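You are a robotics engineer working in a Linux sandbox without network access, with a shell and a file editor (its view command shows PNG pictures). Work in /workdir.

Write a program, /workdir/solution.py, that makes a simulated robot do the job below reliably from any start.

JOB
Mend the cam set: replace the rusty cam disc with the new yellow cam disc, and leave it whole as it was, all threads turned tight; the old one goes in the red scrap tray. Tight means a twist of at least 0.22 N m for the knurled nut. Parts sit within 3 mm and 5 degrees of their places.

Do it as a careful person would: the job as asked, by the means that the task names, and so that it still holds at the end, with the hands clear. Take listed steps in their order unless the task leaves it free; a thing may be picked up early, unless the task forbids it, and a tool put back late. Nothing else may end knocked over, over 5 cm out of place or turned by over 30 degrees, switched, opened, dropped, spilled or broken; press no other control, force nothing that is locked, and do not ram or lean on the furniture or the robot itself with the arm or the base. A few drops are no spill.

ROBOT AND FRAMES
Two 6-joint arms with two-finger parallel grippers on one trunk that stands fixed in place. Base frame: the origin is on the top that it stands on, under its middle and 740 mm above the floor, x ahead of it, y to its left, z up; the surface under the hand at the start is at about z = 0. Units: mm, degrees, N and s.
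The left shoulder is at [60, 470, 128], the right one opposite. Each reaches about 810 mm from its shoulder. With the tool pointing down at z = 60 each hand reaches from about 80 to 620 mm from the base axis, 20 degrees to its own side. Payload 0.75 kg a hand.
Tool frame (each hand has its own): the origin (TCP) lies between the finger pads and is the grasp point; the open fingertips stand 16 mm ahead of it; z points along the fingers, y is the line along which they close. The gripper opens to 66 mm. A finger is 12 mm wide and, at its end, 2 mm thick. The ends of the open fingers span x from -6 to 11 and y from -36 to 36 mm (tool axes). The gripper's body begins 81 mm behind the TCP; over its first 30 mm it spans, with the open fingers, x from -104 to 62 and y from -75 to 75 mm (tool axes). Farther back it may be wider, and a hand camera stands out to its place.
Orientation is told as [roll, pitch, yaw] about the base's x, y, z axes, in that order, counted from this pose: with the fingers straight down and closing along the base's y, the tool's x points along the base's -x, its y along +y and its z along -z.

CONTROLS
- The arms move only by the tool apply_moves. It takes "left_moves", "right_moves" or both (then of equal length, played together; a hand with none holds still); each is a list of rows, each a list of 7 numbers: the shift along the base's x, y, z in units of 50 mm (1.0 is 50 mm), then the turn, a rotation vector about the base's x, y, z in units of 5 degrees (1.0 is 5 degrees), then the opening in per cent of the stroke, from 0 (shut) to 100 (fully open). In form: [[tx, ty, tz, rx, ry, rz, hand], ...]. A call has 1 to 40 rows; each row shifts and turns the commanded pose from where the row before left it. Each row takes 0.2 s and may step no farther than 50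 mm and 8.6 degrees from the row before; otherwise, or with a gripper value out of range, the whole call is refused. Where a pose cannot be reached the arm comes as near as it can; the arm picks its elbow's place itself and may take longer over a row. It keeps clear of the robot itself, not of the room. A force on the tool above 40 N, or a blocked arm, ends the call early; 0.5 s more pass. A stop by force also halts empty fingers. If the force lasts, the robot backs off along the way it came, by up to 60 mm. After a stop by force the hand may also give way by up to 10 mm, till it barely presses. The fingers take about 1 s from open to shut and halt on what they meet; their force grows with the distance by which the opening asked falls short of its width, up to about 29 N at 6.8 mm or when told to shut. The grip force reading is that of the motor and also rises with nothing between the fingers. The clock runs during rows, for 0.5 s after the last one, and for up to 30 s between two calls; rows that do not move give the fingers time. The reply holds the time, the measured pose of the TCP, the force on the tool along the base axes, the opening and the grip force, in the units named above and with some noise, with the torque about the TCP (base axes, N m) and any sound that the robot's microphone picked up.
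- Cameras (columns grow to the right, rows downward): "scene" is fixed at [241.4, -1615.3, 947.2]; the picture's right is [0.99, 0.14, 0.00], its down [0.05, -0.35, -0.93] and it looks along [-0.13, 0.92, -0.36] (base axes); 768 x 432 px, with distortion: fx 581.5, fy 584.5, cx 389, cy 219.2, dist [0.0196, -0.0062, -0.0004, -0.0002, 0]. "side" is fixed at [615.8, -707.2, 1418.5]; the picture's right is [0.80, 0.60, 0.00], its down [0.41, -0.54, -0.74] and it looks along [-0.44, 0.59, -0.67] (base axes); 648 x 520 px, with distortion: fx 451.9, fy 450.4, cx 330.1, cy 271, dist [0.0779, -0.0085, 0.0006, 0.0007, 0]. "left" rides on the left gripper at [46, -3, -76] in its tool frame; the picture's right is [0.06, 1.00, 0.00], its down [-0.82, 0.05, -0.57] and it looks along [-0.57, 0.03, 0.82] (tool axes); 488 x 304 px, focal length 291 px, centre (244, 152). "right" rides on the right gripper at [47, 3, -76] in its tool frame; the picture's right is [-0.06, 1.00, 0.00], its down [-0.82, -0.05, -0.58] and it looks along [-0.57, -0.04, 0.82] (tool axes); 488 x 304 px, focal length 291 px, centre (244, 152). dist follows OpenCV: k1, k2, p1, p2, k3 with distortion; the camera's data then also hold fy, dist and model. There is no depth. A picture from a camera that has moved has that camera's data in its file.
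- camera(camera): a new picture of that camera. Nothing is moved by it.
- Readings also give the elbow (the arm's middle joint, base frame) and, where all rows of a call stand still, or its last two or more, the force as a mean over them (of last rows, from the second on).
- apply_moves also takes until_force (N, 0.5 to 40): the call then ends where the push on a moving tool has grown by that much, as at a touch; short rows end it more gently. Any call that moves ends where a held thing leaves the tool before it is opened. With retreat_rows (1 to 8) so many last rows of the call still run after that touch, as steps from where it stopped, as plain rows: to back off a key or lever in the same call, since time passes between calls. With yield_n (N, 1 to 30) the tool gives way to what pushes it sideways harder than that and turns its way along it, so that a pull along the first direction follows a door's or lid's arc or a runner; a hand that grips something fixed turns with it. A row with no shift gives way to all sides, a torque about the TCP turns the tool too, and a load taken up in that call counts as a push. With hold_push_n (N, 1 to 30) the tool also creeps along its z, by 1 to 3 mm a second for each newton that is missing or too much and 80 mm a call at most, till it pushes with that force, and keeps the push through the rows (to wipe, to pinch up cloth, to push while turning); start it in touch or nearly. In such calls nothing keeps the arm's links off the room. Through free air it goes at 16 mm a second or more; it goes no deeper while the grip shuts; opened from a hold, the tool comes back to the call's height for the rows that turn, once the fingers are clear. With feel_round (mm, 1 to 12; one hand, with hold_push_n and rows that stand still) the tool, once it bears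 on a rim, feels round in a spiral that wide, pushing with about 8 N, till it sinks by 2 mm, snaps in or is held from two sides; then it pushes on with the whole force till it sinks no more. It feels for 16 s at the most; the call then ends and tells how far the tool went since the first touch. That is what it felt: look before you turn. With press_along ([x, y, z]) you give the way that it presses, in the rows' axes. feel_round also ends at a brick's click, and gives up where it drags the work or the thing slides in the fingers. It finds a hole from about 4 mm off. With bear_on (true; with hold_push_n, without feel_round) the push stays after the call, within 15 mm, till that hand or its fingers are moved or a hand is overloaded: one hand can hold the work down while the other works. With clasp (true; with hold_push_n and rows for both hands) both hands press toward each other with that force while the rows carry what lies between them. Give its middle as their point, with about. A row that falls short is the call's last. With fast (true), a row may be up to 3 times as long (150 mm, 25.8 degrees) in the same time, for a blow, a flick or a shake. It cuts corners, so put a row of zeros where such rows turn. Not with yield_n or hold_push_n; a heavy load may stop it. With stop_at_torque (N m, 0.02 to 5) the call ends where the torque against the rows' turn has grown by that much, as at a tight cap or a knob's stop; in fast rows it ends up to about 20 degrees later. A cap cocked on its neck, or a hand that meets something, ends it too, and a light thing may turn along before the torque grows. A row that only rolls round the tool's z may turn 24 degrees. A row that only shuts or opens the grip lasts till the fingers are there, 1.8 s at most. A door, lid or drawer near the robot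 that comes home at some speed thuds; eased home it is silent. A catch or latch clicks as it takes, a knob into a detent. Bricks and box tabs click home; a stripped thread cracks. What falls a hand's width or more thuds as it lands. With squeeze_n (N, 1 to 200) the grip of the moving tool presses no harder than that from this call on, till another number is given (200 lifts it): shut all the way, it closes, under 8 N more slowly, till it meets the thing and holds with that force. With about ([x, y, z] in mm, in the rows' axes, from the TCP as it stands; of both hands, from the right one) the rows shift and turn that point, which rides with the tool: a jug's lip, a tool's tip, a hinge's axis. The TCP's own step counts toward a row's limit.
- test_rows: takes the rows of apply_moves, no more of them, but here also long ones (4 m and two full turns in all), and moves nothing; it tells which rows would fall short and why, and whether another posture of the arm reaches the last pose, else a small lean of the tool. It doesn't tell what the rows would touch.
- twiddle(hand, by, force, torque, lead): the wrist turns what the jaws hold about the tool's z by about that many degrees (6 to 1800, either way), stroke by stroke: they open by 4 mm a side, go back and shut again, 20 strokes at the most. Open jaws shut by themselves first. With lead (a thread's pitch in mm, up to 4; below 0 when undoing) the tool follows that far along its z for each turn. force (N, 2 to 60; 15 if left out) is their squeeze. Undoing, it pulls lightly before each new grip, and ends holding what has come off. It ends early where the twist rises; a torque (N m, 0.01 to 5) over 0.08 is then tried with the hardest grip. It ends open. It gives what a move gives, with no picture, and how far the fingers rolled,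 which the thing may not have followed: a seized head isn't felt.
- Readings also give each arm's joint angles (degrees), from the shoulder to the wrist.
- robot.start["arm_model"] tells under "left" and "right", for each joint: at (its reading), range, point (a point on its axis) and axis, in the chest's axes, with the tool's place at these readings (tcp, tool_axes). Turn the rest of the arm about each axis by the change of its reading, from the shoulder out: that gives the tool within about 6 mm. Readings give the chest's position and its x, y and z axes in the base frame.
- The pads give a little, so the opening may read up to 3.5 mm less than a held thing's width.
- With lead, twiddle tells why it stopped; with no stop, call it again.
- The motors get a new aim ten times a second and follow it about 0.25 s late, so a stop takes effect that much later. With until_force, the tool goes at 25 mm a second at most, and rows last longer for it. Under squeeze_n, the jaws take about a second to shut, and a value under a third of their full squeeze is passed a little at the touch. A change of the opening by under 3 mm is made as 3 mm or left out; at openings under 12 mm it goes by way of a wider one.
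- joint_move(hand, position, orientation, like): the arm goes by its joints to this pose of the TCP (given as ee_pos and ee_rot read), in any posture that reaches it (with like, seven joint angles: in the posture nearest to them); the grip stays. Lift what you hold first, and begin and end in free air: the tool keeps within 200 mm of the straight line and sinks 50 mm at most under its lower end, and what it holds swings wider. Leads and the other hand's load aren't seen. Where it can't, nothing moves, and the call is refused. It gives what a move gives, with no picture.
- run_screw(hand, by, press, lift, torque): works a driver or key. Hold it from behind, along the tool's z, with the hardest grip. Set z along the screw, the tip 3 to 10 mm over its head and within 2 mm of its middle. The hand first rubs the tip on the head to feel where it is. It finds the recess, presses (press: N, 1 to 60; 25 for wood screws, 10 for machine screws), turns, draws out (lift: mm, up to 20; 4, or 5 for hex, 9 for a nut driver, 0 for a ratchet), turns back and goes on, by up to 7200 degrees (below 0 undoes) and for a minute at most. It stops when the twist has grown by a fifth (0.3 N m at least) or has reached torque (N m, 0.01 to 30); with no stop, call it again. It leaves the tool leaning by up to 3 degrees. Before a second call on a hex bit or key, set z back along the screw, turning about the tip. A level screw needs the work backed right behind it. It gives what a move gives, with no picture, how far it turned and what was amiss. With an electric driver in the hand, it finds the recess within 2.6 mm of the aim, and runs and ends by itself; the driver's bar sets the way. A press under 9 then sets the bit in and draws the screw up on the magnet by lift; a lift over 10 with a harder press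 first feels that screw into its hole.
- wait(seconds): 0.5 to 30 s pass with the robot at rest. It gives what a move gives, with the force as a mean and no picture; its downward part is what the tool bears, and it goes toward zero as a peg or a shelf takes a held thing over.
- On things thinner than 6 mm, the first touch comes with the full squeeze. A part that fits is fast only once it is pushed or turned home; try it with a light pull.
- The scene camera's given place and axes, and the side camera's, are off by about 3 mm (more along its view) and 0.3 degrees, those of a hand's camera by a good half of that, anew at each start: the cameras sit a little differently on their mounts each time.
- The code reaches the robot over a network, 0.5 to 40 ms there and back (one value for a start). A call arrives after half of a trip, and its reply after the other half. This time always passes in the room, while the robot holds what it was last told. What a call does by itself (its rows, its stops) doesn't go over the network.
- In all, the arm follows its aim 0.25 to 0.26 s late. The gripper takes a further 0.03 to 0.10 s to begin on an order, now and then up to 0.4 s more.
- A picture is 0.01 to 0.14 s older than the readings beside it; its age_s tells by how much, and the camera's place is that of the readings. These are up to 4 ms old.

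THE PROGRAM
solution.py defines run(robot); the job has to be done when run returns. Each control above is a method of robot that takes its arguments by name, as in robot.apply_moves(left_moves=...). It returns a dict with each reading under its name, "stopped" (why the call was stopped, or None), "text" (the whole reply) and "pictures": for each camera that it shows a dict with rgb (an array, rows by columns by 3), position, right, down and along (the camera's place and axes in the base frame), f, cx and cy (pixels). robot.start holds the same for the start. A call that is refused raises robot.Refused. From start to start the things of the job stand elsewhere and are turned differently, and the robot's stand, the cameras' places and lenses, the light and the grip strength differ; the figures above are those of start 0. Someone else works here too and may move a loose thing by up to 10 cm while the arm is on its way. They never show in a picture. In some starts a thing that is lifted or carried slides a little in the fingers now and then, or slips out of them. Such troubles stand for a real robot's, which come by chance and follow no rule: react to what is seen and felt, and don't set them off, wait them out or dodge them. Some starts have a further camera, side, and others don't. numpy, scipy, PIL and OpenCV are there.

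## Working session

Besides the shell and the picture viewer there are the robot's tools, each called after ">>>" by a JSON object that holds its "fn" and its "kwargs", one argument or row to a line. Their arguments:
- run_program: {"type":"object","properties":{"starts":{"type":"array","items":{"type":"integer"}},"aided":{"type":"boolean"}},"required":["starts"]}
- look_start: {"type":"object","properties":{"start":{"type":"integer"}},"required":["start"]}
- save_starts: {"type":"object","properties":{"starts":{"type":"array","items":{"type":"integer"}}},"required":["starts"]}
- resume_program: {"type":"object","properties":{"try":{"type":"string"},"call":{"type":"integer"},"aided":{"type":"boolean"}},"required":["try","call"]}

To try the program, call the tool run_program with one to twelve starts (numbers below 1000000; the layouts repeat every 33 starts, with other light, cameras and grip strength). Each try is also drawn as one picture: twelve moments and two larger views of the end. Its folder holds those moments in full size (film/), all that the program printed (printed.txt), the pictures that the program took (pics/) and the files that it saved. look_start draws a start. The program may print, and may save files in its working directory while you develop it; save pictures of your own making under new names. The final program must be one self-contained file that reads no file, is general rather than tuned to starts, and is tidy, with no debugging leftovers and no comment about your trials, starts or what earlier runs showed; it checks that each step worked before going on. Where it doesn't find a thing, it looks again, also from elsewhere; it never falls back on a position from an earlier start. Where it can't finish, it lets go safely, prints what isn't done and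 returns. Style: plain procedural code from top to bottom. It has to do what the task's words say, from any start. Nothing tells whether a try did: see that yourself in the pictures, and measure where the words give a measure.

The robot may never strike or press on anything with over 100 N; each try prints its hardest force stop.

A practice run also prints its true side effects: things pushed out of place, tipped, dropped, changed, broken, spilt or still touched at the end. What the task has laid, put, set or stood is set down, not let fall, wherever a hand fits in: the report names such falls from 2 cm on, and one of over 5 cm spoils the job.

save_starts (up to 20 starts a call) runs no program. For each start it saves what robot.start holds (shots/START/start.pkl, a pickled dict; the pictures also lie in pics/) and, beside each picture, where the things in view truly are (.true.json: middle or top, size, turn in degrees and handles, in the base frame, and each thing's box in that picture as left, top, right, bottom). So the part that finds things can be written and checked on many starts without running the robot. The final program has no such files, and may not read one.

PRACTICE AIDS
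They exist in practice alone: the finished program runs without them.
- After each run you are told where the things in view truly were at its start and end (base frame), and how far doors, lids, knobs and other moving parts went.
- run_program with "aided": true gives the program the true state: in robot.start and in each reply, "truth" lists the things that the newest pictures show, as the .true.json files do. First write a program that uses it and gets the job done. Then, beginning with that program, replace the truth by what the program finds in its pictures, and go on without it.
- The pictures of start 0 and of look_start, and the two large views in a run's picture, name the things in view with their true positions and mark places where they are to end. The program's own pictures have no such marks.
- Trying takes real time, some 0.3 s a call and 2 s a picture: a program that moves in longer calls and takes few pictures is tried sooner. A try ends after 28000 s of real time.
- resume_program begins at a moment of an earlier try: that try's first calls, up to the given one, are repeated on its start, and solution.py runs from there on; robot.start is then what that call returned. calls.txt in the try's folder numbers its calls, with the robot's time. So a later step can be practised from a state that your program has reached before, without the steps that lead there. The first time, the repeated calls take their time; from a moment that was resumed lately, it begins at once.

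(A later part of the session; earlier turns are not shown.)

```bash
cd /workdir && ls && wc -l *.py && cat core.py
```

```text
__pycache__
bak
build.py
core.py
dev.py
handle.py
harness.py
head.txt
job.py
motion.py
old
parts.py
pics
room.py
runs
shots
solution.py
spk.py
start0
survey.py
sv.py
tmp
xp.py
    9 build.py
  255 core.py
   56 dev.py
  244 handle.py
   23 harness.py
  390 job.py
  207 motion.py
  192 parts.py
   80 room.py
    3 solution.py
   24 spk.py
  108 survey.py
    8 sv.py
   55 xp.py
 1654 total
import cv2
import numpy as np
from scipy.optimize import least_squares, minimize
from scipy.sparse.csgraph import dijkstra
from scipy.spatial import cKDTree
from scipy.spatial.transform import Rotation

# ---------------------------------------------------------------- arm geometry
UPPER_ARM, ELBOW_BEND, FOREARM, HAND = 305.94, 11.31, 300.0, 199.7
TOOL_DOWN = np.diag([-1.0, 1.0, -1.0])
LINK_TO_TOOL = np.array([[0.0, 0.0, 1.0], [0.0, 1.0, 0.0], [-1.0, 0.0, 0.0]])
UP = np.array([0.0, 0.0, 1.0])
STROKE, FINGERTIP, TIP_GAP = 66.0, 16.0, 65.6
# Spread of the unknown errors: joint zeros, sag, camera shift and turn, base tilt and height, link lengths.
ERROR_SPREAD = np.array([0.5, 1, 1, 3, 3, 3] + [0.3, 0.3, 0.5, 0.5] + [2, 2, 2, 0.25, 0.25, 0.25] + [0.4, 0.4, 1.0] + [0.6, 0.6])


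def turn(axis, degrees):
    """Rotation matrices about one axis, for one angle or an array of them."""
    c, s = np.cos(np.radians(degrees)), np.sin(np.radians(degrees))
    i, j = (axis + 1) % 3, (axis + 2) % 3
    m = np.zeros(np.shape(degrees) + (3, 3))
    m[..., axis, axis] = 1
    m[..., i, i] = m[..., j, j] = c
    m[..., j, i], m[..., i, j] = s, -s
    return m


def from_rotvec(degrees):
    return Rotation.from_rotvec(degrees, degrees=True).as_matrix()


def to_rotvec(matrix):
    return Rotation.from_matrix(matrix).as_rotvec(degrees=True)


def wrap(degrees):
    return (degrees + 180.0) % 360.0 - 180.0


def tool_axes(yaw, lean=0.0):
    """Fingers down and closing level; a positive lean turns the hand's camera toward the vertical."""
    return turn(2, yaw) @ turn(1, lean) @ TOOL_DOWN


def chain(shoulder, q, stretch=(0.0, 0.0)):
    """Elbow, wrist, tool point and tool axes at the joint angles q (last index: the six joints)."""
    q = np.asarray(q, float)
    swing = turn(2, q[..., 0])
    elbow = shoulder + (swing @ turn(1, q[..., 1] + ELBOW_BEND))[..., 2] * (UPPER_ARM + stretch[0])
    fore = swing @ turn(1, q[..., 1] + q[..., 2] - 90)
    wrist = elbow + fore[..., 0] * (FOREARM + stretch[1])
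    axes = fore @ turn(0, q[..., 3]) @ turn(1, q[..., 4]) @ turn(0, q[..., 5]) @ LINK_TO_TOOL
    return elbow, wrist, wrist + axes[..., 2] * HAND, axes


def joints(shoulder, point, axes):
    """Joint angles with the elbow up; a pose out of reach gives the stretched arm."""
    w = point - axes[..., 2] * HAND - shoulder
    d = np.linalg.norm(w, axis=-1)
    swing = np.degrees(np.arctan2(w[..., 1], w[..., 0]))
    inner = np.arccos(np.clip((UPPER_ARM ** 2 + d ** 2 - FOREARM ** 2) / (2 * UPPER_ARM * d), -1, 1))
    lift = np.degrees(np.arctan2(np.hypot(w[..., 0], w[..., 1]), w[..., 2]) - inner) - ELBOW_BEND
    fold = np.arccos(np.clip((UPPER_ARM ** 2 + FOREARM ** 2 - d ** 2) / (2 * UPPER_ARM * FOREARM), -1, 1))
    bend = 180 - np.degrees(fold) + ELBOW_BEND
    m = np.swapaxes(turn(2, swing) @ turn(1, lift + bend - 90), -1, -2) @ axes @ LINK_TO_TOOL.T
    wrist = [np.arctan2(m[..., 1, 0], -m[..., 2, 0]), np.arccos(np.clip(m[..., 0, 0], -1, 1)), np.arctan2(m[..., 0, 1], m[..., 0, 2])]
    return np.stack([swing, lift, bend, *np.degrees(wrist)], axis=-1)


def true_tool(arm, q, errors=None):
    """Where the tool really is when the motors read q."""
    e = arm["errors"] if errors is None else errors
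    q = np.asarray(q, float)
    elbow, wrist, point, axes = chain(arm["shoulder"], q)
    swing = turn(2, q[..., 0])
    fore = swing @ turn(1, q[..., 1] + q[..., 2] - 90)
    load = wrist + 80 * axes[..., 2]
    pivots = [(arm["shoulder"], swing[..., 1], 300), (elbow, swing[..., 1], 300), (wrist, fore[..., 0], 80),
              (wrist, (fore @ turn(0, q[..., 3]))[..., 1], 80)]
    real = q + e[:6]
    for k, (pivot, axis, lever) in enumerate(pivots):
        real[..., k + 1] += e[6 + k] * np.sum(np.cross(UP, load - pivot) * axis, axis=-1) / lever
    _, _, point, axes = chain(np.zeros(3), real, e[19:21])
    tilt = turn(0, e[16]) @ turn(1, e[17])
    return arm["shoulder"] + e[18] * UP + point @ tilt.T, tilt @ axes


def true_camera(arm, q, errors=None):
    e = arm["errors"] if errors is None else errors
    point, axes = true_tool(arm, q, e)
    return point + axes @ (arm["mount"][0] + e[10:13]), axes @ from_rotvec(e[13:16]) @ arm["mount"][1]


def motor_pose(arm, point, axes):
    """The pose that the motors have to read for the tool to be truly at the given one."""
    p, r = np.array(point, float), np.array(axes, float)
    for _ in range(4):
        tp, tr = true_tool(arm, joints(arm["shoulder"], p, r))
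        p, r = p + point - tp, axes @ np.swapaxes(tr, -1, -2) @ r
    return p, r


# ---------------------------------------------------------------- cameras
def make_view(picture):
    u, _, vt = np.linalg.svd(np.array([picture["right"], picture["down"], picture["along"]], float).T)
    return {"rgb": np.asarray(picture["rgb"]), "at": np.array(picture["position"], float), "axes": u @ vt,
            "focal": np.array([picture["f"], picture.get("fy", picture["f"])], float),
            "centre": np.array([picture["cx"], picture["cy"]], float), "dist": picture.get("dist")}


def project(view, points):
    """Pixels of points in the base frame; points behind the camera land far outside the picture."""
    c = (np.asarray(points, float) - view["at"]) @ view["axes"]
    xy = np.where(c[..., 2:] > 5, c[..., :2] / np.maximum(c[..., 2:], 5), 50.0)
    if view["dist"] is not None:
        k1, k2, p1, p2, k3 = view["dist"]
        x, y = xy[..., 0], xy[..., 1]
        r2 = np.minimum(x * x + y * y, 2.0)
        gain = 1 + r2 * (k1 + r2 * (k2 + r2 * k3))
        xy = np.stack([x * gain + 2 * p1 * x * y + p2 * (r2 + 2 * x * x), y * gain + p1 * (r2 + 2 * y * y) + 2 * p2 * x * y], axis=-1)
    return xy * view["focal"] + view["centre"]


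def on_plane(view, pixels, z=0.0):
    """Where the rays through pixels of a hand's camera meet the plane at z."""
    xy = (np.asarray(pixels, float) - view["centre"]) / view["focal"]
    rays = np.concatenate([xy, np.ones(xy.shape[:-1] + (1,))], axis=-1) @ view["axes"].T
    rise = z - view["at"][2]
    return view["at"] + rays * abs(rise) / np.maximum(np.sign(rise) * rays[..., 2:], 0.02)


def table_mask(rgb):
    r, g, b = cv2.split(cv2.GaussianBlur(rgb.astype(np.float32), (0, 0), 1.2) + 2)
    return (g + b > 2.36 * r) & (np.abs(np.log(b / g)) < 0.22) & (g > 45)


# ---------------------------------------------------------------- calibration from the specks on the table and the fingertips
def find_specks(rgb):
    table = cv2.morphologyEx(table_mask(rgb).astype(np.uint8), cv2.MORPH_OPEN, np.ones((5, 5), np.uint8))
    _, labels, stats, _ = cv2.connectedComponentsWithStats(1 - table)
    table[stats[labels, cv2.CC_STAT_AREA] < 150] = 1
    inside = cv2.erode(table, np.ones((13, 13), np.uint8), borderValue=0) > 0
    if not inside.any():
        return np.zeros((0, 2))
    light = np.log(rgb[..., 1].astype(np.float32) + rgb[..., 2] + 10)
    dark = cv2.GaussianBlur(light, (0, 0), 4.0) - cv2.GaussianBlur(light, (0, 0), 1.4)
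    peaks = inside & (dark == cv2.dilate(dark, np.ones((9, 9), np.uint8))) & (dark > 6.5 * np.median(np.abs(dark[inside])))
    dv, du = np.mgrid[-5:6, -5:6]
    specks = []
    for v, u in zip(*np.nonzero(peaks)):
        d = dark[v - 5:v + 6, u - 5:u + 6]
        uu, vv = d[5, 7] + d[5, 3] - 2 * d[5, 5], d[7, 5] + d[3, 5] - 2 * d[5, 5]
        uv = (d[7, 7] + d[3, 3] - d[7, 3] - d[3, 7]) / 4
        if uu * vv - uv * uv > 0.17 * (uu + vv) ** 2:
            w = np.maximum(d - 0.35 * d[5, 5], 0)
            specks.append((u + np.sum(w * du) / w.sum(), v + np.sum(w * dv) / w.sum()))
    return np.array(specks).reshape(-1, 2)


def match_specks(view, specks, marks):
    """The number of the known mark behind each speck (-1: none), allowing for an error in the view's pose."""
    best = np.full(len(specks), -1)
    ground = on_plane(view, specks)
    pairs = np.array([(i, j) for i, near in enumerate(cKDTree(marks).query_ball_point(ground, 50)) for j in near])
    if len(pairs) < 6:
        return best
    shifts = marks[pairs[:, 1]] - ground[pairs[:, 0]]
    gaps = np.linalg.norm(shifts[:, None] - shifts[None], axis=-1)

    def seen(x, points):
        return project(dict(view, at=view["at"] + x[:3], axes=from_rotvec(x[3:]) @ view["axes"]), points)

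    for k in np.argsort(-np.exp(-gaps ** 2 / 18).sum(axis=1))[:12]:
        (i, j), x = pairs[gaps[k] < 4].T, np.zeros(6)
        for gate in (6, 4, 2.5, 1.5):
            if len(i) >= 3:
                x = least_squares(lambda x: np.r_[(seen(x, marks[j]) - specks[i]).ravel() / 0.7, x / [5, 5, 5, 2, 2, 2]],
                                  x, loss="soft_l1", max_nfev=8).x
                gap, j = cKDTree(seen(x, marks)).query(specks)
                i, j = np.nonzero(gap < gate)[0], j[gap < gate]
        if len(i) > np.sum(best >= 0):
            best[:] = -1
            best[i] = j
        if len(i) > max(10, 0.4 * len(specks)):
            break
    return best


def speck_misfit(arm, errors):
    """The marks that all sightings give under these errors, and each sighting's miss in pixels."""
    shot, mark, xy = arm["sight_shot"], arm["sight_mark"], arm["sight_ray"]
    at, axes = true_camera(arm, np.array(arm["shots"]), errors)
    at, axes = at[shot], axes[shot]
    rays = axes[:, :, 0] * xy[:, :1] + axes[:, :, 1] * xy[:, 1:] + axes[:, :, 2]
    depth = -at[:, 2] / rays[:, 2]
    ground = at + rays * depth[:, None]
    weight = depth ** -3.0
    marks = np.stack([np.bincount(mark, weight * ground[:, k]) for k in range(3)], axis=1) / np.bincount(mark, weight)[:, None]
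    c = np.einsum("ni,nij->nj", marks[mark] - at, axes)
    return marks, (c[:, :2] / c[:, 2:] - xy) * arm["focal"]


def in_tool_frame(arm, view, errors):
    return dict(view, at=arm["mount"][0] + errors[10:13], axes=from_rotvec(errors[13:16]) @ arm["mount"][1])


def find_fingertips(arm, view):
    """Pixels on the inner edges of the open fingertips, from the mean of the arm's pictures."""
    light, tips = cv2.GaussianBlur(np.mean([one["rgb"] for one in arm["views"]], axis=(0, 3)).astype(np.float32), (0, 0), 0.8), []
    for side in (1, -1):
        across = [[(x, side * y, FINGERTIP) for y in np.arange(26, 40, 0.05)] for x in (1.5, 2.75, 4)]
        uv = project(in_tool_frame(arm, view, arm["errors"]), across).astype(np.float32)
        shade = cv2.remap(light, uv[..., 0], uv[..., 1], cv2.INTER_LINEAR).mean(axis=0)
        k = np.argmax((shade[6:-30] - shade[30:-6]) / (shade[30:-6] + 30))
        tips.append(uv[1, k + 6 + np.argmin(np.abs(shade[k + 6:k + 31] - (shade[k] + shade[k + 36]) / 2))])
    return np.array(tips)


def learn_from(arm, view):
    """Adds a picture's specks to the arm's map of the table and refits the arm's errors. Tells if it knew enough of them."""
    arm["views"].append(view)
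    specks = find_specks(view["rgb"])
    specks = specks[np.linalg.norm(on_plane(view, specks) - view["at"], axis=1) < 600]
    if len(specks) < 8:
        return False
    marks = speck_misfit(arm, arm["errors"])[0] if arm["shots"] else np.zeros((0, 3))
    numbers = match_specks(view, specks, marks) if arm["shots"] else np.full(len(specks), -1)
    linked = np.sum(numbers >= 0) >= 8
    new = (numbers < 0) | ~linked
    numbers[new] = len(marks) + np.arange(new.sum())
    arm["sight_shot"] = np.r_[arm["sight_shot"], np.full(len(specks), len(arm["shots"]))]
    arm["sight_mark"] = np.r_[arm["sight_mark"], numbers]
    arm["sight_ray"] = np.vstack([arm["sight_ray"], (specks - view["centre"]) / view["focal"]])
    arm["shots"].append(view["q"])
    tips = find_fingertips(arm, view)

    def misfit(errors, soft):
        miss = speck_misfit(arm, errors)[1] / 0.3
        miss /= (1 + np.sum(miss ** 2, axis=1, keepdims=True) / soft ** 2) ** 0.25
        gap = np.ptp(on_plane(in_tool_frame(arm, view, errors), tips, FINGERTIP)[:, 1])
        return np.r_[miss.ravel(), np.arcsinh((gap - TIP_GAP) / 0.25), errors / ERROR_SPREAD]

    for soft in (20, 1):
        arm["errors"] = least_squares(misfit, arm["errors"], args=(soft,), x_scale=ERROR_SPREAD, max_nfev=6).x
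    for one in arm["views"]:
        place_view(arm, one)
    return bool(linked)


def place_view(arm, view):
    """Gives a picture of the arm's camera its true pose, by what is known of the arm's errors now."""
    view["at"], view["axes"] = true_camera(arm, view["q"])
    view["tool"] = true_tool(arm, view["q"])
    return view
```

```bash
cd /workdir && cat room.py motion.py
```

```text
from parts import *

# ---------------------------------------------------------------- keeping clear of things
# Balls (x, y, z, radius) that cover the hand in its own axes, beginning with what it may hold and the fingers.
HELD_BALLS = [(26, 0, 10, 8), (-26, 0, 10, 8)]
FINGER_BALLS = HELD_BALLS + [(2, 36, 8, 8), (2, -36, 8, 8), (0, 42, -18, 16), (0, -42, -18, 16), (0, 46, -50, 22), (0, -46, -50, 22)]
HAND_BALLS = np.array(FINGER_BALLS + [(0, y, -98, 28) for y in (-50, -18, 18, 50)]
                      + [(-50, 0, -118, 28), (-84, 0, -106, 30), (46, 0, -86, 18), (0, 0, -135, 40), (0, 0, -168, 36), (0, 0, -200, 36)], float)
# The trunk as rods (end, end, radius).
TRUNK = [((0, 0, 0), (0, 0, 30), 50), ((0, 0, 60), (0, 0, 90), 36), ((0, 0, 100), (-175, 0, 570), 20), ((-175, 0, 690), (-100, 0, 680), 55)]
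# The leaflet is a wedge: half its length, and its cross-section (y, z) from the front edge over the top to the back.
LEAFLET_HALF, LEAFLET_SECTION = 210.0, np.array([(-97.0, 0.0), (53.0, 265.0), (97.0, 0.0)])
TRAY_HALF, TRAY_HEIGHT, TRAY_FLOOR = np.array([75.0, 60.0]), 30.0, 4.0
JOINT_LOW, JOINT_HIGH = np.array([-150, -80, 46, -120, 15, -170]), np.array([150, 68, 164, 120, 123, 170])


def arm_balls(arm, q):
    """Centres and radii of balls that cover the arm at the joint angles q, the hand's first."""
    elbow, wrist = chain(arm["shoulder"], q + arm["errors"][:6])[:2]
    point, axes = true_tool(arm, q)
    crook = arm["shoulder"] + (turn(2, q[..., 0]) @ turn(1, q[..., 1]))[..., 2] * 300
    links = [wrist + t * (elbow - wrist) for t in np.arange(1, 11) / 10] + [crook + t * (arm["shoulder"] - crook) for t in np.arange(5) / 8]
    hand = point[..., None, :] + HAND_BALLS[:, :3] @ np.swapaxes(axes, -1, -2)
    return np.concatenate([hand, np.stack(links, axis=-2)], axis=-2), np.r_[HAND_BALLS[:, 3], [27] * 9, 36, [30] * 5]


def to_segment(points, a, b):
    a, b = np.asarray(a, float), np.asarray(b, float)
    t = np.clip((points - a) @ (b - a) / np.dot(b - a, b - a), 0, 1)
    return np.linalg.norm(points - a - t[..., None] * (b - a), axis=-1)


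def to_cylinder(points, place, radius, height):
    out = np.linalg.norm(points[..., :2] - place[:2], axis=-1) - radius
    return np.hypot(np.maximum(out, 0), np.maximum(points[..., 2] - height, 0))


def to_leaflet(points, pose):
    x, y, z = np.moveaxis((points - pose * [1, 1, 0]) @ turn(2, pose[2]), -1, 0)
    front, top, back = LEAFLET_SECTION
    across = np.minimum(*(to_segment(np.stack([y, z], axis=-1), foot, top) for foot in (front, back)))
    inside = np.abs(z) < np.interp(y, *LEAFLET_SECTION.T)
    return np.hypot(np.maximum(np.abs(x) - LEAFLET_HALF, 0), np.where(inside, 0, across))


def to_tray(points, pose):
    local = (points - pose * [1, 1, 0]) @ turn(2, pose[2])
    return np.linalg.norm(np.maximum(np.abs(local) - [*TRAY_HALF, TRAY_HEIGHT], 0), axis=-1)


def distances(world, points):
    """How far the points are from each thing on the table, less a margin for that thing."""
    parts, stack = world["parts"], world["stack"]
    pile = max([48] + [part["centre"][2] for part in parts if part["on_shaft"]])
    gaps = {"trunk": np.min([to_segment(points, a, b) - r for a, b, r in TRUNK], axis=0) - 8,
            "bases": np.min([to_cylinder(points, arm["shoulder"], 105, 120) for arm in world["arms"]], axis=0) - 10,
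            "leaflet": to_leaflet(points, world["leaflet"]) - 10,
            "tray": to_tray(points, world["tray"]) - 5,
            "stack": np.min([to_cylinder(points, stack, *size) for size in ((51, 14), (37, min(pile, 92)), (19, pile), (10, THREAD_TOP))], axis=0) - 3}
    for part in parts:
        if not part["on_shaft"] and not part["held"]:
            gaps[part["name"]] = to_cylinder(points, part["centre"], radius_of(part["kind"]) - 4, part["centre"][2])
    return gaps


def room_round(world, arm, q, touching=(), alone=False):
    """The least room (mm) round the arm at the joint angles q. The fingers may meet the things named as touching.
    Alone, it takes no heed of the other arm."""
    centres, radii = arm_balls(arm, q)
    gaps = dict(distances(world, centres), table=centres[..., 2] - 6)
    for other in world["arms"]:
        if other is not arm and not alone:
            gaps["other arm"] = cKDTree(arm_balls(other, other["q"])[0]).query(centres)[0] - 60
    first = 0 if arm["hold"] else len(HELD_BALLS)
    return np.min([(gap - radii)[..., len(FINGER_BALLS) if name in touching else first:].min(axis=-1) for name, gap in gaps.items()], axis=0)


def clearance(world, arm, q, touching=()):
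    """How far a pose is from touching anything or from a joint's limit, once the other arm has made way."""
    return np.minimum(room_round(world, arm, q, touching, True), 3.0 * np.minimum(q - JOINT_LOW, JOINT_HIGH - q).min(axis=-1))
from room import *

# ---------------------------------------------------------------- moving
# How far (degrees) each joint tends to miss a small step.
JERK = np.array([0.12, 0.15, 0.15, 0.05, 0.05, 0.05])
HIGH = 310.0  # at this height the fingers pass over everything on the table


def take_readings(arm, reply):
    side = arm["side"]
    arm["read"] = (np.array(reply[side + "_ee_pos"], float),
                   Rotation.from_euler("xyz", reply[side + "_ee_rot"], degrees=True).as_matrix() @ TOOL_DOWN)
    arm["q"] = joints(arm["shoulder"], *arm["read"])
    arm["twist"] = float(reply[side + "_moment"][2])
    arm["opening"] = float(reply[side + "_opening"])


def make_arm(start, side):
    shoulder = np.array(start["chest position"], float) + start["arm_model"][side]["point"][1]
    arm = {"side": side, "shoulder": shoulder, "errors": np.zeros(len(ERROR_SPREAD)), "grip": 100.0, "hold": None, "views": [], "tuned": False, "shots": [],
           "sight_shot": np.zeros(0, int), "sight_mark": np.zeros(0, int), "sight_ray": np.zeros((0, 2))}
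    take_readings(arm, start)
    view = make_view(start["pictures"][side])
    point, axes = arm["aim"] = arm["read"]
    arm["home"] = (np.r_[point[:2], HIGH], axes)
    arm["mount"] = (axes.T @ (view["at"] - point), axes.T @ view["axes"])
    arm["focal"] = view["focal"]
    return arm


def tool_now(arm):
    return true_tool(arm, arm["q"])


def look(robot, arm):
    """A picture from the hand's camera, once the arm has come to rest."""
    take_readings(arm, robot.wait(seconds=0.5))
    view = make_view(robot.camera(camera=arm["side"])["pictures"][arm["side"]])
    axes = view["axes"] @ arm["mount"][1].T
    view["q"] = joints(arm["shoulder"], view["at"] - axes @ arm["mount"][0], axes)
    return place_view(arm, view)


def joints_for(arm, point, axes):
    return joints(arm["shoulder"], *motor_pose(arm, point, axes))


def softness(q):
    """How far gravity offsets each joint's command from its reading, and how far the command leads before friction gives."""
    elbow, wrist, _, axes = chain(np.zeros(3), q)
    hand, elbow = (np.sum(point * turn(2, q[..., 0])[..., 0], axis=-1)[..., None] for point in (wrist + 80 * axes[..., 2], elbow))
    load = (hand + 0.5 * elbow) / 500 * np.eye(6)[1] + (hand - elbow) / 300 * np.eye(6)[2]
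    return load * [0, -1.07, -0.65, 0, 0, 0], [0.24, 0.2, 0.1, 0.14, 0.13, 0.25] + load * [0, 0.45, 0.4, 0, 0, 0]


def drive(robot, arm, path, free=True, rest=0, **options):
    """Takes the joints along a path, a row a step, and tells if a stop that was asked for ended it. The rows count
    from the commanded pose, which is not reported: it is tracked, and set right by the readings when the hand is free."""
    path = np.vstack([path] + [path[-1]] * rest)
    sag, slack = softness(path)
    lead = slack * np.clip(np.diff(np.vstack([arm["q"], path]), axis=0) / 0.12, -1, 1)
    lead[len(path) - rest:] = lead[-1 - rest]
    aims, longest = [arm["aim"]], 2.9 if options.get("fast") else 1
    for point, axes in zip(*chain(arm["shoulder"], path + lead + sag)[2:]):
        (start, start_axes), swing = aims[-1], to_rotvec(axes @ aims[-1][1].T)
        n = int(max(np.linalg.norm(point - start) / 49, np.linalg.norm(swing) / 8.4) / longest) + 1
        aims += [(start + t * (point - start), from_rotvec(t * swing) @ start_axes) for t in np.arange(1, n + 1) / n]
    for first in range(0, len(aims) - 1, 40):
        batch = aims[first:first + 41]
        rows = [np.r_[(b[0] - a[0]) / 50, to_rotvec(b[1] @ a[1].T) / 5, arm["grip"]].tolist() for a, b in zip(batch, batch[1:])]
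        reply = robot.apply_moves(**{arm["side"] + "_moves": rows}, **options)
        take_readings(arm, reply)
        if reply["stopped"]:
            arm["aim"] = arm["read"]
            if "row's line" in reply["text"]:
                point, axes = min(batch, key=lambda aim: np.linalg.norm(aim[0] - arm["read"][0]))
                arm["aim"] = (np.r_[point[:2], arm["read"][0][2]], axes)
            if "left the tool" in reply["stopped"] or not options.keys() & {"until_force", "stop_at_torque"}:
                raise RuntimeError(reply["stopped"])
            return True
    arm["aim"] = aims[-1]
    if free:
        sag, slack = softness(arm["q"])
        lag = np.clip(joints(arm["shoulder"], *arm["aim"]) - sag - arm["q"], -slack, slack)
        arm["aim"] = chain(arm["shoulder"], arm["q"] + sag + lag)[2:]
    return False


def set_fingers(robot, arm, opening, wait=True):
    arm["grip"] = float(min(100 * opening / STROKE, 100))
    if wait:
        take_readings(arm, robot.apply_moves(**{arm["side"] + "_moves": [[0, 0, 0, 0, 0, 0, arm["grip"]]]}))


def line_to(arm, point, axes, step=15.0):
    """A joint path along the straight line from where the tool is."""
    start, start_axes = tool_now(arm)
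    swing = to_rotvec(axes @ start_axes.T)
    n = int(max(np.linalg.norm(point - start) / step, np.linalg.norm(swing) / 6)) + 1
    t = np.arange(1, n + 1)[:, None] / n
    return joints_for(arm, start + t * (point - start), from_rotvec(t * swing) @ start_axes)


def nudge(arm, point, axes):
    """A small step toward a pose. The big joints move by jerks, so they keep still where the wrist can make up for them."""
    points, turns = true_tool(arm, arm["q"] + np.vstack([np.zeros(6), np.eye(6)]))
    poses = np.c_[points - point, 1.2 * to_rotvec(turns @ axes.T)]
    miss, slopes, found = poses[0], (poses[1:] - poses[0]).T, []
    for used in np.c_[list(np.ndindex(2, 2, 2)), np.ones((8, 3))]:
        step = np.linalg.lstsq(slopes * used, -miss, rcond=None)[0]
        found.append((np.sum((slopes @ step + miss) ** 2) + np.sum((slopes * used * JERK) ** 2), *step))
    return arm["q"] + [min(found)[1:]]


def settle(robot, arm, point, axes, within):
    """Goes straight to a nearby pose and corrects until the tool is there."""
    for k in range(11):
        now, now_axes = tool_now(arm)
        off, twisted = np.linalg.norm(now - point), np.linalg.norm(to_rotvec(now_axes @ axes.T))
        if max(off, 0.6 * twisted) < within * (1 + 0.18 * k):
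            return
        if off > 6 and k > 3:
            break
        drive(robot, arm, line_to(arm, point, axes) if off > 16 or twisted > 8 else nudge(arm, point, axes), rest=1)
    raise RuntimeError("the hand is held back")


def feel_down(robot, arm, point, force):
    """Lowers the tool toward a point until it bears on something. Tells how far above the point it stays."""
    drive(robot, arm, line_to(arm, point - 8 * UP, tool_now(arm)[1], 5.0), free=False, until_force=force)
    return tool_now(arm)[0][2] - point[2]


def lower_onto(robot, arm, point):
    """Sets the held part down by touch; an early stop may be the joints' friction, so it feels again more firmly."""
    gap = feel_down(robot, arm, point, 5)
    return gap if gap < 2.5 else feel_down(robot, arm, point, 8)


def rise(robot, arm, height, step=15.0):
    point, axes = tool_now(arm)
    if point[2] < height:
        drive(robot, arm, line_to(arm, np.array([point[0], point[1], height]), axes, step))


def rows_needed(arm, a, b):
    """About how many rows the straight way between two sets of joint angles takes."""
    points, axes = chain(arm["shoulder"], a + (b - a) * np.linspace(0, 1, 7).reshape((-1,) + (1,) * np.ndim(a + b)))[2:]
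    cosines = (np.sum(axes[1:] * axes[:-1], axis=(-1, -2)) - 1) / 2
    return np.maximum(np.linalg.norm(np.diff(points, axis=0), axis=-1) / 38, np.degrees(np.arccos(np.clip(cosines, -1, 1))) / 7.2).sum(axis=0)


def follow(robot, arm, corners):
    """Goes by the joints from corner to corner."""
    path = []
    for a, b in zip([arm["q"], *corners], corners):
        n = int(rows_needed(arm, a, b)) + 1
        path += [a + (b - a) * k / n for k in range(1, n + 1)]
    drive(robot, arm, np.array(path))


def waypoints(world, arm, goal, spare):
    """Joint angles of clear poses above both ends of a way, and of some spare ones scattered round it."""
    ends, poses = np.array([arm["q"], goal]), []
    for q, point, axes in zip(ends, *chain(arm["shoulder"], ends)[2:]):
        out = (point - arm["shoulder"]) * [1, 1, 0]
        for height, reach in ((point[2] + 40, 999), (160, 999), (215, 999), (265, 480), (HIGH, 430), (HIGH, 330), (HIGH, 220), (140, 220)):
            place = arm["shoulder"] * [1, 1, 0] + min(reach / np.linalg.norm(out), 1) * out + max(height, point[2]) * UP
            poses += [joints(arm["shoulder"], place, upper) for upper in ([axes] if height < HIGH else [axes, tool_axes(q[0])])]
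    dice = np.random.default_rng(spare)
    scattered = ends[0] + dice.uniform(-0.3, 1.3, (8 * spare, 6)) * (ends[1] - ends[0]) + dice.normal(0, [15, 15, 20, 8, 20, 30], (8 * spare, 6))
    poses, scattered = (np.array(qs)[clearance(world, arm, np.array(qs)) > least] for qs, least in ((poses, 6), (scattered, 15)))
    return np.vstack([ends, poses, scattered[chain(arm["shoulder"], scattered)[3][:, 2, 2] < -0.6][:spare]])


def plan_route(world, arm, goal, spare, margin):
    """Corners (joint angles) of the shortest way to the goal that keeps the margin clear, or None."""
    nodes = waypoints(world, arm, goal, spare)
    room = room_round(world, arm, nodes)
    cost, checked = rows_needed(arm, nodes[:, None], nodes[None]) + 1.0, set()
    while True:
        before = dijkstra(cost, indices=0, return_predecessors=True)[1]
        if before[1] < 0:
            return None
        route = [1]
        while route[0] != 0:
            route.insert(0, before[route[0]])
        legs = [leg for leg in zip(route, route[1:]) if leg not in checked]
        if not legs:
            return nodes[route[1:]]
        for a, b in legs:
            t = np.linspace(0, 1, int(3 * cost[a, b]) + 3)
            wanted = np.minimum(margin, np.minimum(room[a] + 4 * t * cost[a, b], room[b] + 4 * (1 - t) * cost[a, b]) - 3)
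            if np.all(room_round(world, arm, nodes[a] + t[:, None] * (nodes[b] - nodes[a])) >= wanted):
                checked.add((a, b))
            else:
                cost[a, b] = cost[b, a] = 0


def travel(robot, world, arm, point, axes):
    """Takes the tool to a pose by a clear way. Tells if there was one."""
    for spare, margin in ((1, 14), (50, 14), (110, 7)):
        corners = plan_route(world, arm, joints_for(arm, point, axes), spare, margin)
        if corners is not None:
            follow(robot, arm, corners)
            return True
    return False
```

```bash
cd /workdir && cat survey.py handle.py
```

```text
from motion import *

# ---------------------------------------------------------------- the first survey of the table
AREA_X, AREA_Y = np.arange(-450.0, 851.0, 5.0), np.arange(-700.0, 701.0, 5.0)
AREA = np.stack([*np.meshgrid(AREA_X, AREA_Y), np.zeros((len(AREA_Y), len(AREA_X)))], axis=-1)


def read_map(view, picture, points):
    """A one-channel picture's values at points in the base frame (two leading indices); 0 outside of it."""
    uv = project(view, points).astype(np.float32)
    return cv2.remap(picture.astype(np.float32), uv[..., 0], uv[..., 1], cv2.INTER_LINEAR)


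def area_map(view, kind, z):
    """How well the colour at each cell of the table's area, at height z, suits the kind (0 to 1)."""
    return read_map(view, np.maximum(likeness(kind, cv2.GaussianBlur(view["rgb"].astype(np.float32), (0, 0), 0.8)), 0), AREA + z * UP)


def blur(cells, mm):
    return cv2.GaussianBlur(cells, (0, 0), mm / 5.0)


def best_cell(cells):
    k = np.unravel_index(np.argmax(cells), cells.shape)
    return AREA[k].copy(), float(cells[k])


def find_leaflet(views, stack):
    """Place and yaw of the leaflet, which faces the cam set: where it covers the most white and the least table."""
    maps = []
    for view in views:
        rgb, table = cv2.GaussianBlur(view["rgb"].astype(np.float32), (0, 0), 1.0), table_mask(view["rgb"])
        level = np.median(rgb[table][:, 1]) if table.sum() > 500 else 130.0
        plain = (np.ptp(rgb, axis=-1) < 0.17 * rgb.max(axis=-1)) & (rgb[..., 0] > 0.97 * rgb[..., 2] - 12)
        white = plain * np.clip((rgb[..., 1] / level - 0.75) / 0.4, 0, 1)
        maps.append(np.where(table, -1.0, 1.2 * white - 0.2).astype(np.float32) * view["trust"])
    front, top, back = LEAFLET_SECTION
    sheets = [[(-LEAFLET_HALF, *front), (LEAFLET_HALF, *front), (LEAFLET_HALF, *end), (-LEAFLET_HALF, *end)] for end in (top, back)]
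    gussets = [[(x, *front), (x, *(0.25 * front + 0.75 * top)), (x, *back), (x, *back)] for x in (-130, 130)]
    faces = np.array(sheets + gussets)
    card = np.array([(x, *(front + t * (top - front))) for x in np.linspace(-0.95, 0.95, 9) * LEAFLET_HALF for t in np.linspace(0.05, 0.95, 7)])

    def placed(points, pose):
        return points @ np.swapaxes(turn(2, pose[..., 2]), -1, -2) + pose[..., None, :] * [1, 1, 0]

    def covered(pose, scales):
        total = 0.0
        for view, picture, scale in zip(views, maps, scales):
            mask = np.zeros(picture.shape, np.uint8)
            for face in project(view, placed(faces, pose)):
                if np.abs(face).max() < 8000:
                    cv2.fillConvexPoly(mask, np.round(face * 8).astype(np.int32), 1, shift=3)
            total += cv2.mean(picture, mask)[0] * cv2.countNonZero(mask) * scale
        return total

    places = AREA[::5, ::5].reshape(-1, 3)
    places = places[np.abs(np.linalg.norm(places - stack, axis=1) - 400) < 250]
    facing = np.degrees(np.arctan2(*(stack - places).T[1::-1])) + 90
    poses = np.vstack([places + np.outer(facing + aside, UP) for aside in range(-40, 41, 8)])
    value = sum(read_map(view, picture, placed(card, poses)).mean(axis=1) for view, picture in zip(views, maps))
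    poses = poses[np.argsort(-value)[:60]]
    scales = [(max(np.linalg.norm(view["at"] - poses[0] * [1, 1, 0]), 400) / view["focal"][0] / 350) ** 2 for view in views]
    pose = max(poses, key=lambda pose: covered(pose, scales))
    for size in (25, 10):
        pose = minimize(lambda pose: -covered(pose, scales), pose, method="Nelder-Mead",
                        options={"initial_simplex": pose + np.vstack([np.zeros(3), np.diag([size, size, size / 4])]), "maxfev": 70}).x
    return pose, covered(pose, scales)


def find_tray(views):
    """Middle and yaw of the red tray, and how well it shows."""
    red = sum(area_map(view, "red", 18) * view["trust"] for view in views)
    u, v = np.meshgrid(np.arange(-24, 25) * 5.0, np.arange(-24, 25) * 5.0)
    found = []
    for yaw in range(0, 180, 6):
        along, across = np.abs(np.stack([u, v], axis=-1) @ turn(2, yaw)[:2, :2]).transpose(2, 0, 1)
        out = np.maximum(along - 75, across - 60)
        inside, around = out < 0, (out > 3) & (out < 25)
        place, score = best_cell(cv2.filter2D(red, -1, inside / inside.sum() - 0.7 * around / around.sum()))
        found.append((score, yaw, *place))
    score, yaw, *place = max(found)
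    return np.array(place), yaw, score


def find_stack(views):
    """Where the red, green and blue discs show above each other, and how well."""
    total = 0
    for view in views:
        red = area_map(view, "red", 90)
        red = np.clip(8 * (blur(red, 16) - 1.5 * blur(red, 45)), 0, 1)
        green, blue = (np.clip(14 * blur(area_map(view, kind, z), 20), 0, 1) for kind, z in (("green", 70), ("blue", 36)))
        table = np.clip(3 * blur(read_map(view, table_mask(view["rgb"]), AREA), 40), 0, 1)
        total = total + view["trust"] * red * (0.3 + green + blue) * table
    return best_cell(total)


def find_yellow(views):
    yellow = sum(area_map(view, "yellow", 8) * view["trust"] * np.clip(2 * blur(read_map(view, table_mask(view["rgb"]), AREA), 35), 0, 1) for view in views)
    return best_cell(blur(yellow, 18) - blur(yellow, 50))


def map_bare_table(views):
    """For each cell of the table's area, how far it is from the nearest thing or edge."""
    bare = np.zeros(AREA.shape[:2], bool)
    for view in views:
        table = cv2.morphologyEx(table_mask(view["rgb"]).astype(np.uint8), cv2.MORPH_CLOSE, np.ones((7, 7), np.uint8))
        bare |= (read_map(view, table, AREA) > 0.5) & (np.linalg.norm(AREA - view["at"], axis=-1) < 650)
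    return 5.0 * cv2.distanceTransform(np.pad(bare, 1).astype(np.uint8), cv2.DIST_L2, 5)[1:-1, 1:-1]
from survey import *

# ---------------------------------------------------------------- finding, taking and putting down a part
# How far a part may be off its guessed pose (mm, degrees) when it lies flat, and when it is between the fingers.
LYING, GRIPPED = [5, 5, 0.05, 0.05, 0.05, 10], [3, 3, 3, 0.7, 6, 6]
CLEAR = THREAD_TOP + 13


def thickness(part):
    return SHAPES[part["kind"]]["thick"]


def reach_of(arm, points):
    return np.linalg.norm((points - arm["shoulder"])[..., :2], axis=-1)


def make_way(robot, world, arm):
    """Sends the other arm back to where it began."""
    for other in world["arms"]:
        if other is not arm and reach_of(other, other["read"][0] - other["home"][0] + other["shoulder"]) > 40:
            go_to(robot, world, other, *other["home"])


def go_to(robot, world, arm, point, axes):
    if not travel(robot, world, arm, point, axes):
        raise RuntimeError("there is no clear way for the " + arm["side"] + " arm")


def look_at(robot, world, arm, target, distance, yaw=None):
    """A picture of the target from a clear pose that is near, or near the given yaw; None if there is no such pose."""
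    make_way(robot, world, arm)
    yaws, leans = np.reshape(np.meshgrid(np.arange(0, 360, 15), (10, 0, -15, -30, -45)), (2, -1))
    axes = tool_axes(yaws, leans)
    rays = axes @ [-0.36, 0, 0.93] * distance
    points = target - rays - axes @ arm["mount"][0]
    q = joints_for(arm, points, axes)
    gaps = distances(world, target - np.linspace(0.25, 1, 9)[:, None, None] * rays)
    hidden = np.maximum(25 - np.min([gaps[name] for name in ("trunk", "leaflet", "stack")], axis=(0, 1)), 0)
    cost = rows_needed(arm, arm["q"], q) + 0.3 * np.abs(leans) + 0.6 * hidden + (0 if yaw is None else 0.4 * np.abs(wrap(yaws - yaw)))
    cost[clearance(world, arm, q) < (8 if arm["tuned"] else 25)] = np.inf
    for k in np.argsort(cost)[:5]:
        if np.isfinite(cost[k]) and travel(robot, world, arm, points[k], axes[k]):
            return look(robot, arm)
    return None


def study(robot, world, arm, target):
    """Pictures of a place from several sides, from which the arm also learns its errors."""
    swing, views, known = joints(arm["shoulder"], target, TOOL_DOWN)[0], [], 0
    for aside, distance in ((0, 270), (75, 210), (-75, 210), (0, 170), (40, 300), (-40, 300), (130, 230), (-130, 230)):
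        view = look_at(robot, world, arm, target, distance, swing + aside)
        if view is not None:
            views.append(view)
            known += learn_from(arm, view)
        if known >= 4:
            arm["tuned"] = True
            return views
    raise RuntimeError("the marks on the table are not to be seen")


def places_of_others(world, part):
    return [other["centre"] for other in world["parts"] if other is not part and other["sure"] and not other["held"]]


def sight(world, view, part):
    """Corrects the pose of a part on the table from a near picture. Tells if the part is in it."""
    others = places_of_others(world, part)
    found = spot_part(view, part["kind"], part["centre"], part["axes"], 14, 12, LYING, others=others) if part["sure"] else None
    if found is None or found[2] < 0.62:
        found = spot_part(view, part["kind"], part["centre"], part["axes"], 29, 180, LYING, others=others)
    part["sure"] = found is not None
    if part["sure"]:
        part["centre"], part["axes"] = found[:2]
    return part["sure"]


def locate(robot, world, part):
    """Seeks a part on the table: where it was last, round that place, and then wherever the arms can look."""
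    last = np.r_[part["centre"][:2], thickness(part)]
    around = last + turn(2, np.arange(0, 360, 60)) @ [150, 0, 0]
    everywhere = AREA[::36, ::36][world["bare"][::36, ::36] > 0] + thickness(part) * UP
    for target in [last, *around, *sorted(everywhere, key=lambda target: np.linalg.norm(target - last))]:
        arm = min(world["arms"], key=lambda arm: reach_of(arm, target) - 130 * (arm is world["worker"]))
        if not arm["tuned"]:
            study(robot, world, arm, target)
        view = look_at(robot, world, arm, target, 300)
        others = places_of_others(world, part)
        for _ in range(0 if view is None else 2):
            yaws = np.arange(0, 360, 15) if SHAPES[part["kind"]]["flat"] else [0]
            score, part["centre"], _ = match_shape([view], part["kind"], target, np.eye(3), 170, yaws, others)
            near = look_at(robot, world, arm, part["centre"], 145) if score > 0.3 else None
            if near is not None and sight(world, near, part):
                return
            others.append(part["centre"])
    part.update(centre=last, on_shaft=part["slipped"])
    raise RuntimeError("it is nowhere on the table")


def vantage(point, axes):
    """A place above a gripping pose from which the hand's camera has the whole part in view."""
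    return point + 36 * UP + 14 * axes[..., 0]


def choose_hold(world, arm, part, leans, seat=None):
    """The best way for an arm to take the part where it is, and to bring it to its seat if that is given; or None."""
    holds = holds_for(part["kind"], leans)
    holds["axes"] = holds["axes"] @ (MIRROR if np.linalg.det(part["axes"]) < 0 else np.eye(3))
    cost, q, room = holds["cost"], arm["q"], np.inf
    for centre, axes in [(part["centre"], part["axes"])] + ([seat] if seat else []):
        points, tools = tool_for(holds, centre, axes)
        on_shaft = centre[2] > 30
        above = points + (CLEAR - part["seat"]) * UP if on_shaft else vantage(points, tools)
        for share in (0, 0.5, 1):
            q, before = joints_for(arm, points + share * (above - points), tools), q
            touching = () if share == 1 else ("stack",) if on_shaft else ("table", "tray", part["name"])
            room = np.minimum(room, clearance(world, arm, q, touching))
            cost = cost + 0.5 * rows_needed(arm, before, q) + np.maximum(62 - q[:, 2], 0)
    cost = np.where(room > 0, cost + 2 * np.maximum(10 - room, 0), np.inf)
    k = np.argmin(cost)
    return dict({key: holds[key][k] for key in holds}, cost=cost[k], part=part) if np.isfinite(cost[k]) else None


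def shut_on(robot, arm, hold):
    """Lowers the open fingers round the part and shuts them. Tells if what they hold is as wide as the part."""
    part = hold["part"]
    point, axes = tool_for(hold, part["centre"], part["axes"])
    settle(robot, arm, point + 13 * UP, axes, 1.4)
    settle(robot, arm, point, axes, 0.9)
    set_fingers(robot, arm, 0)
    if -6 < arm["opening"] - hold["width"] < 2.5:
        arm["hold"], part["held"] = hold, True
    else:
        if arm["opening"] < 8:
            rise(robot, arm, point[2] + 25)
        set_fingers(robot, arm, hold["width"] + 12)
    return part["held"]


def let_go(robot, arm):
    hold, arm["hold"] = arm["hold"], None
    point, axes = tool_now(arm)
    hold["part"].update(held=False, centre=point + axes @ hold["centre"])
    set_fingers(robot, arm, hold["width"] + 12)


def pick_up(robot, world, arm, hold):
    """Takes a part from the table after a last look from right above it. Tells if it was still there."""
    part = hold["part"]
    point, axes = tool_for(hold, part["centre"], part["axes"])
    make_way(robot, world, arm)
    set_fingers(robot, arm, STROKE, wait=False)
    go_to(robot, world, arm, vantage(point, axes), axes)
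    expected = part["axes"]
    if not sight(world, look(robot, arm), part) or np.abs(part["axes"] - expected).max() > 0.25:
        return False
    if np.linalg.norm(tool_for(hold, part["centre"], part["axes"])[0] - point) > 14:
        return False
    set_fingers(robot, arm, hold["width"] + 16, wait=False)
    if not shut_on(robot, arm, hold):
        part["sure"] = False
        raise RuntimeError("the fingers missed it")
    rise(robot, arm, 50)
    return True


def check_hold(robot, arm):
    """Measures how the part sits between the fingers. Tells if it sits well enough to go on the shaft."""
    hold, view = arm["hold"], look(robot, arm)
    point, axes = view["tool"]
    keyed = SHAPES[hold["part"]["kind"]]["flat"] is not None
    spread = GRIPPED if keyed else GRIPPED[:4] + [1.5, 6]
    found = spot_part(view, hold["part"]["kind"], point + axes @ hold["centre"], axes @ hold["axes"], 10, 12, spread, axes)
    if found is not None:
        hold["centre"], hold["axes"] = axes.T @ (found[0] - point), axes.T @ found[1] if keyed else hold["axes"]
    return found is not None and hold["axes"][2, 2] < -0.97


def parking_poses(world, arm, taker):
    """Free places (top centre, axes) for the held part, the best first, from which the taker can pick it up again."""
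    hold, part = arm["hold"], arm["hold"]["part"]
    spots, bare = AREA[::3, ::3].reshape(-1, 3), world["bare"][::3, ::3].ravel() - radius_of(part["kind"])
    room = np.min(list(distances(world, spots + 8 * UP).values()), axis=0) - radius_of(part["kind"])
    cost = (0.5 * np.linalg.norm(spots - world["stack"], axis=1) + np.maximum(40 - bare, 0) + 2.5 * np.maximum(40 - room, 0)
            + sum(np.maximum(np.abs(reach_of(one, spots) - 375) - 85, 0) for one in (arm, taker)) / 2)
    free = (bare > 12) & (room > 14) & (reach_of(taker, spots) < 620) & (reach_of(arm, spots) < 560 + 200 * np.linalg.norm(hold["axes"][2, :2]))
    order = np.flatnonzero(free)[np.argsort(cost[free])[:120]]
    yaws = np.arange(0, 360, 15)
    centres, axes = spots[order, None] + thickness(part) * UP, turn(2, yaws) @ (MIRROR if np.linalg.det(hold["axes"]) < 0 else np.eye(3))
    ways = tool_axes(np.tile(yaws[::2], 2), np.repeat([0, -24], 12))
    access = np.mean(clearance(world, taker, joints_for(taker, spots[order, None] + 18 * UP + np.zeros((24, 3)), ways), ("table",)) > 5, axis=1)
    points, tools = tool_for(hold, centres, axes)
    q = joints_for(arm, points, tools)
    room = np.minimum(clearance(world, arm, q, ("table",)), clearance(world, arm, joints_for(arm, vantage(points, tools), tools)))
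    cost = (cost[order] - 90 * access)[:, None] + rows_needed(arm, arm["q"], q) + 3 * np.maximum(18 - room, 0)
    cost[(room < 5) | (access[:, None] < 0.12)] = np.inf
    return [(centres[i, 0], axes[np.argmin(cost[i])]) for i in np.argsort(cost.min(axis=1)) if np.isfinite(cost[i].min())]


def park(robot, world, arm, taker):
    """Sets the held part down on a free place and sees that it lies there."""
    part = arm["hold"]["part"]
    for centre, axes in parking_poses(world, arm, taker)[:6]:
        point, tool = tool_for(arm["hold"], centre, axes)
        if not travel(robot, world, arm, point + 24 * UP, tool):
            continue
        if lower_onto(robot, arm, point) > 6.5:
            world["bare"] = np.minimum(world["bare"], np.linalg.norm((AREA - centre)[..., :2], axis=-1) - 40)
            rise(robot, arm, 70)
            check_hold(robot, arm)
            raise RuntimeError("something is in the way on the table")
        let_go(robot, arm)
        part.update(centre=centre, axes=axes)
        rise(robot, arm, point[2] + 20)
        drive(robot, arm, line_to(arm, vantage(point, tool), tool))
        if not sight(world, look(robot, arm), part):
            locate(robot, world, part)
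        return
    raise RuntimeError("there is no free place for it")


def fetch(robot, world, arm, part, seat=None):
    """Takes a part from the table in a hold that suits its seat. If there is none, an arm first lays it nearer."""
    for _ in range(8):
        holder = next((one for one in world["arms"] if one["hold"]), None)
        if holder:
            if holder is arm and not holder["hold"].get("passing"):
                return
            park(robot, world, holder, arm)
        if not part["sure"]:
            locate(robot, world, part)
        if np.linalg.det(part["axes"]) < 0 and seat:
            raise RuntimeError("it lies face down")
        ways = [(one, choose_hold(world, one, part, [0, -12, -24, -36, 12, 24])) for one in world["arms"]]
        ways = [(one, dict(hold, passing=True)) for one, hold in ways if hold]
        direct = choose_hold(world, arm, part, [0], seat)
        if not direct and not ways:
            part["sure"] = False
            raise RuntimeError("no hand can get at it")
        taker, hold = (arm, direct) if direct else min(ways, key=lambda way: way[1]["cost"] - 40 * (way[0] is arm))
        if taker["tuned"]:
            pick_up(robot, world, taker, hold)
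        else:
            sight(world, study(robot, world, taker, part["centre"])[-1], part)
    raise RuntimeError("it could not be taken")
```

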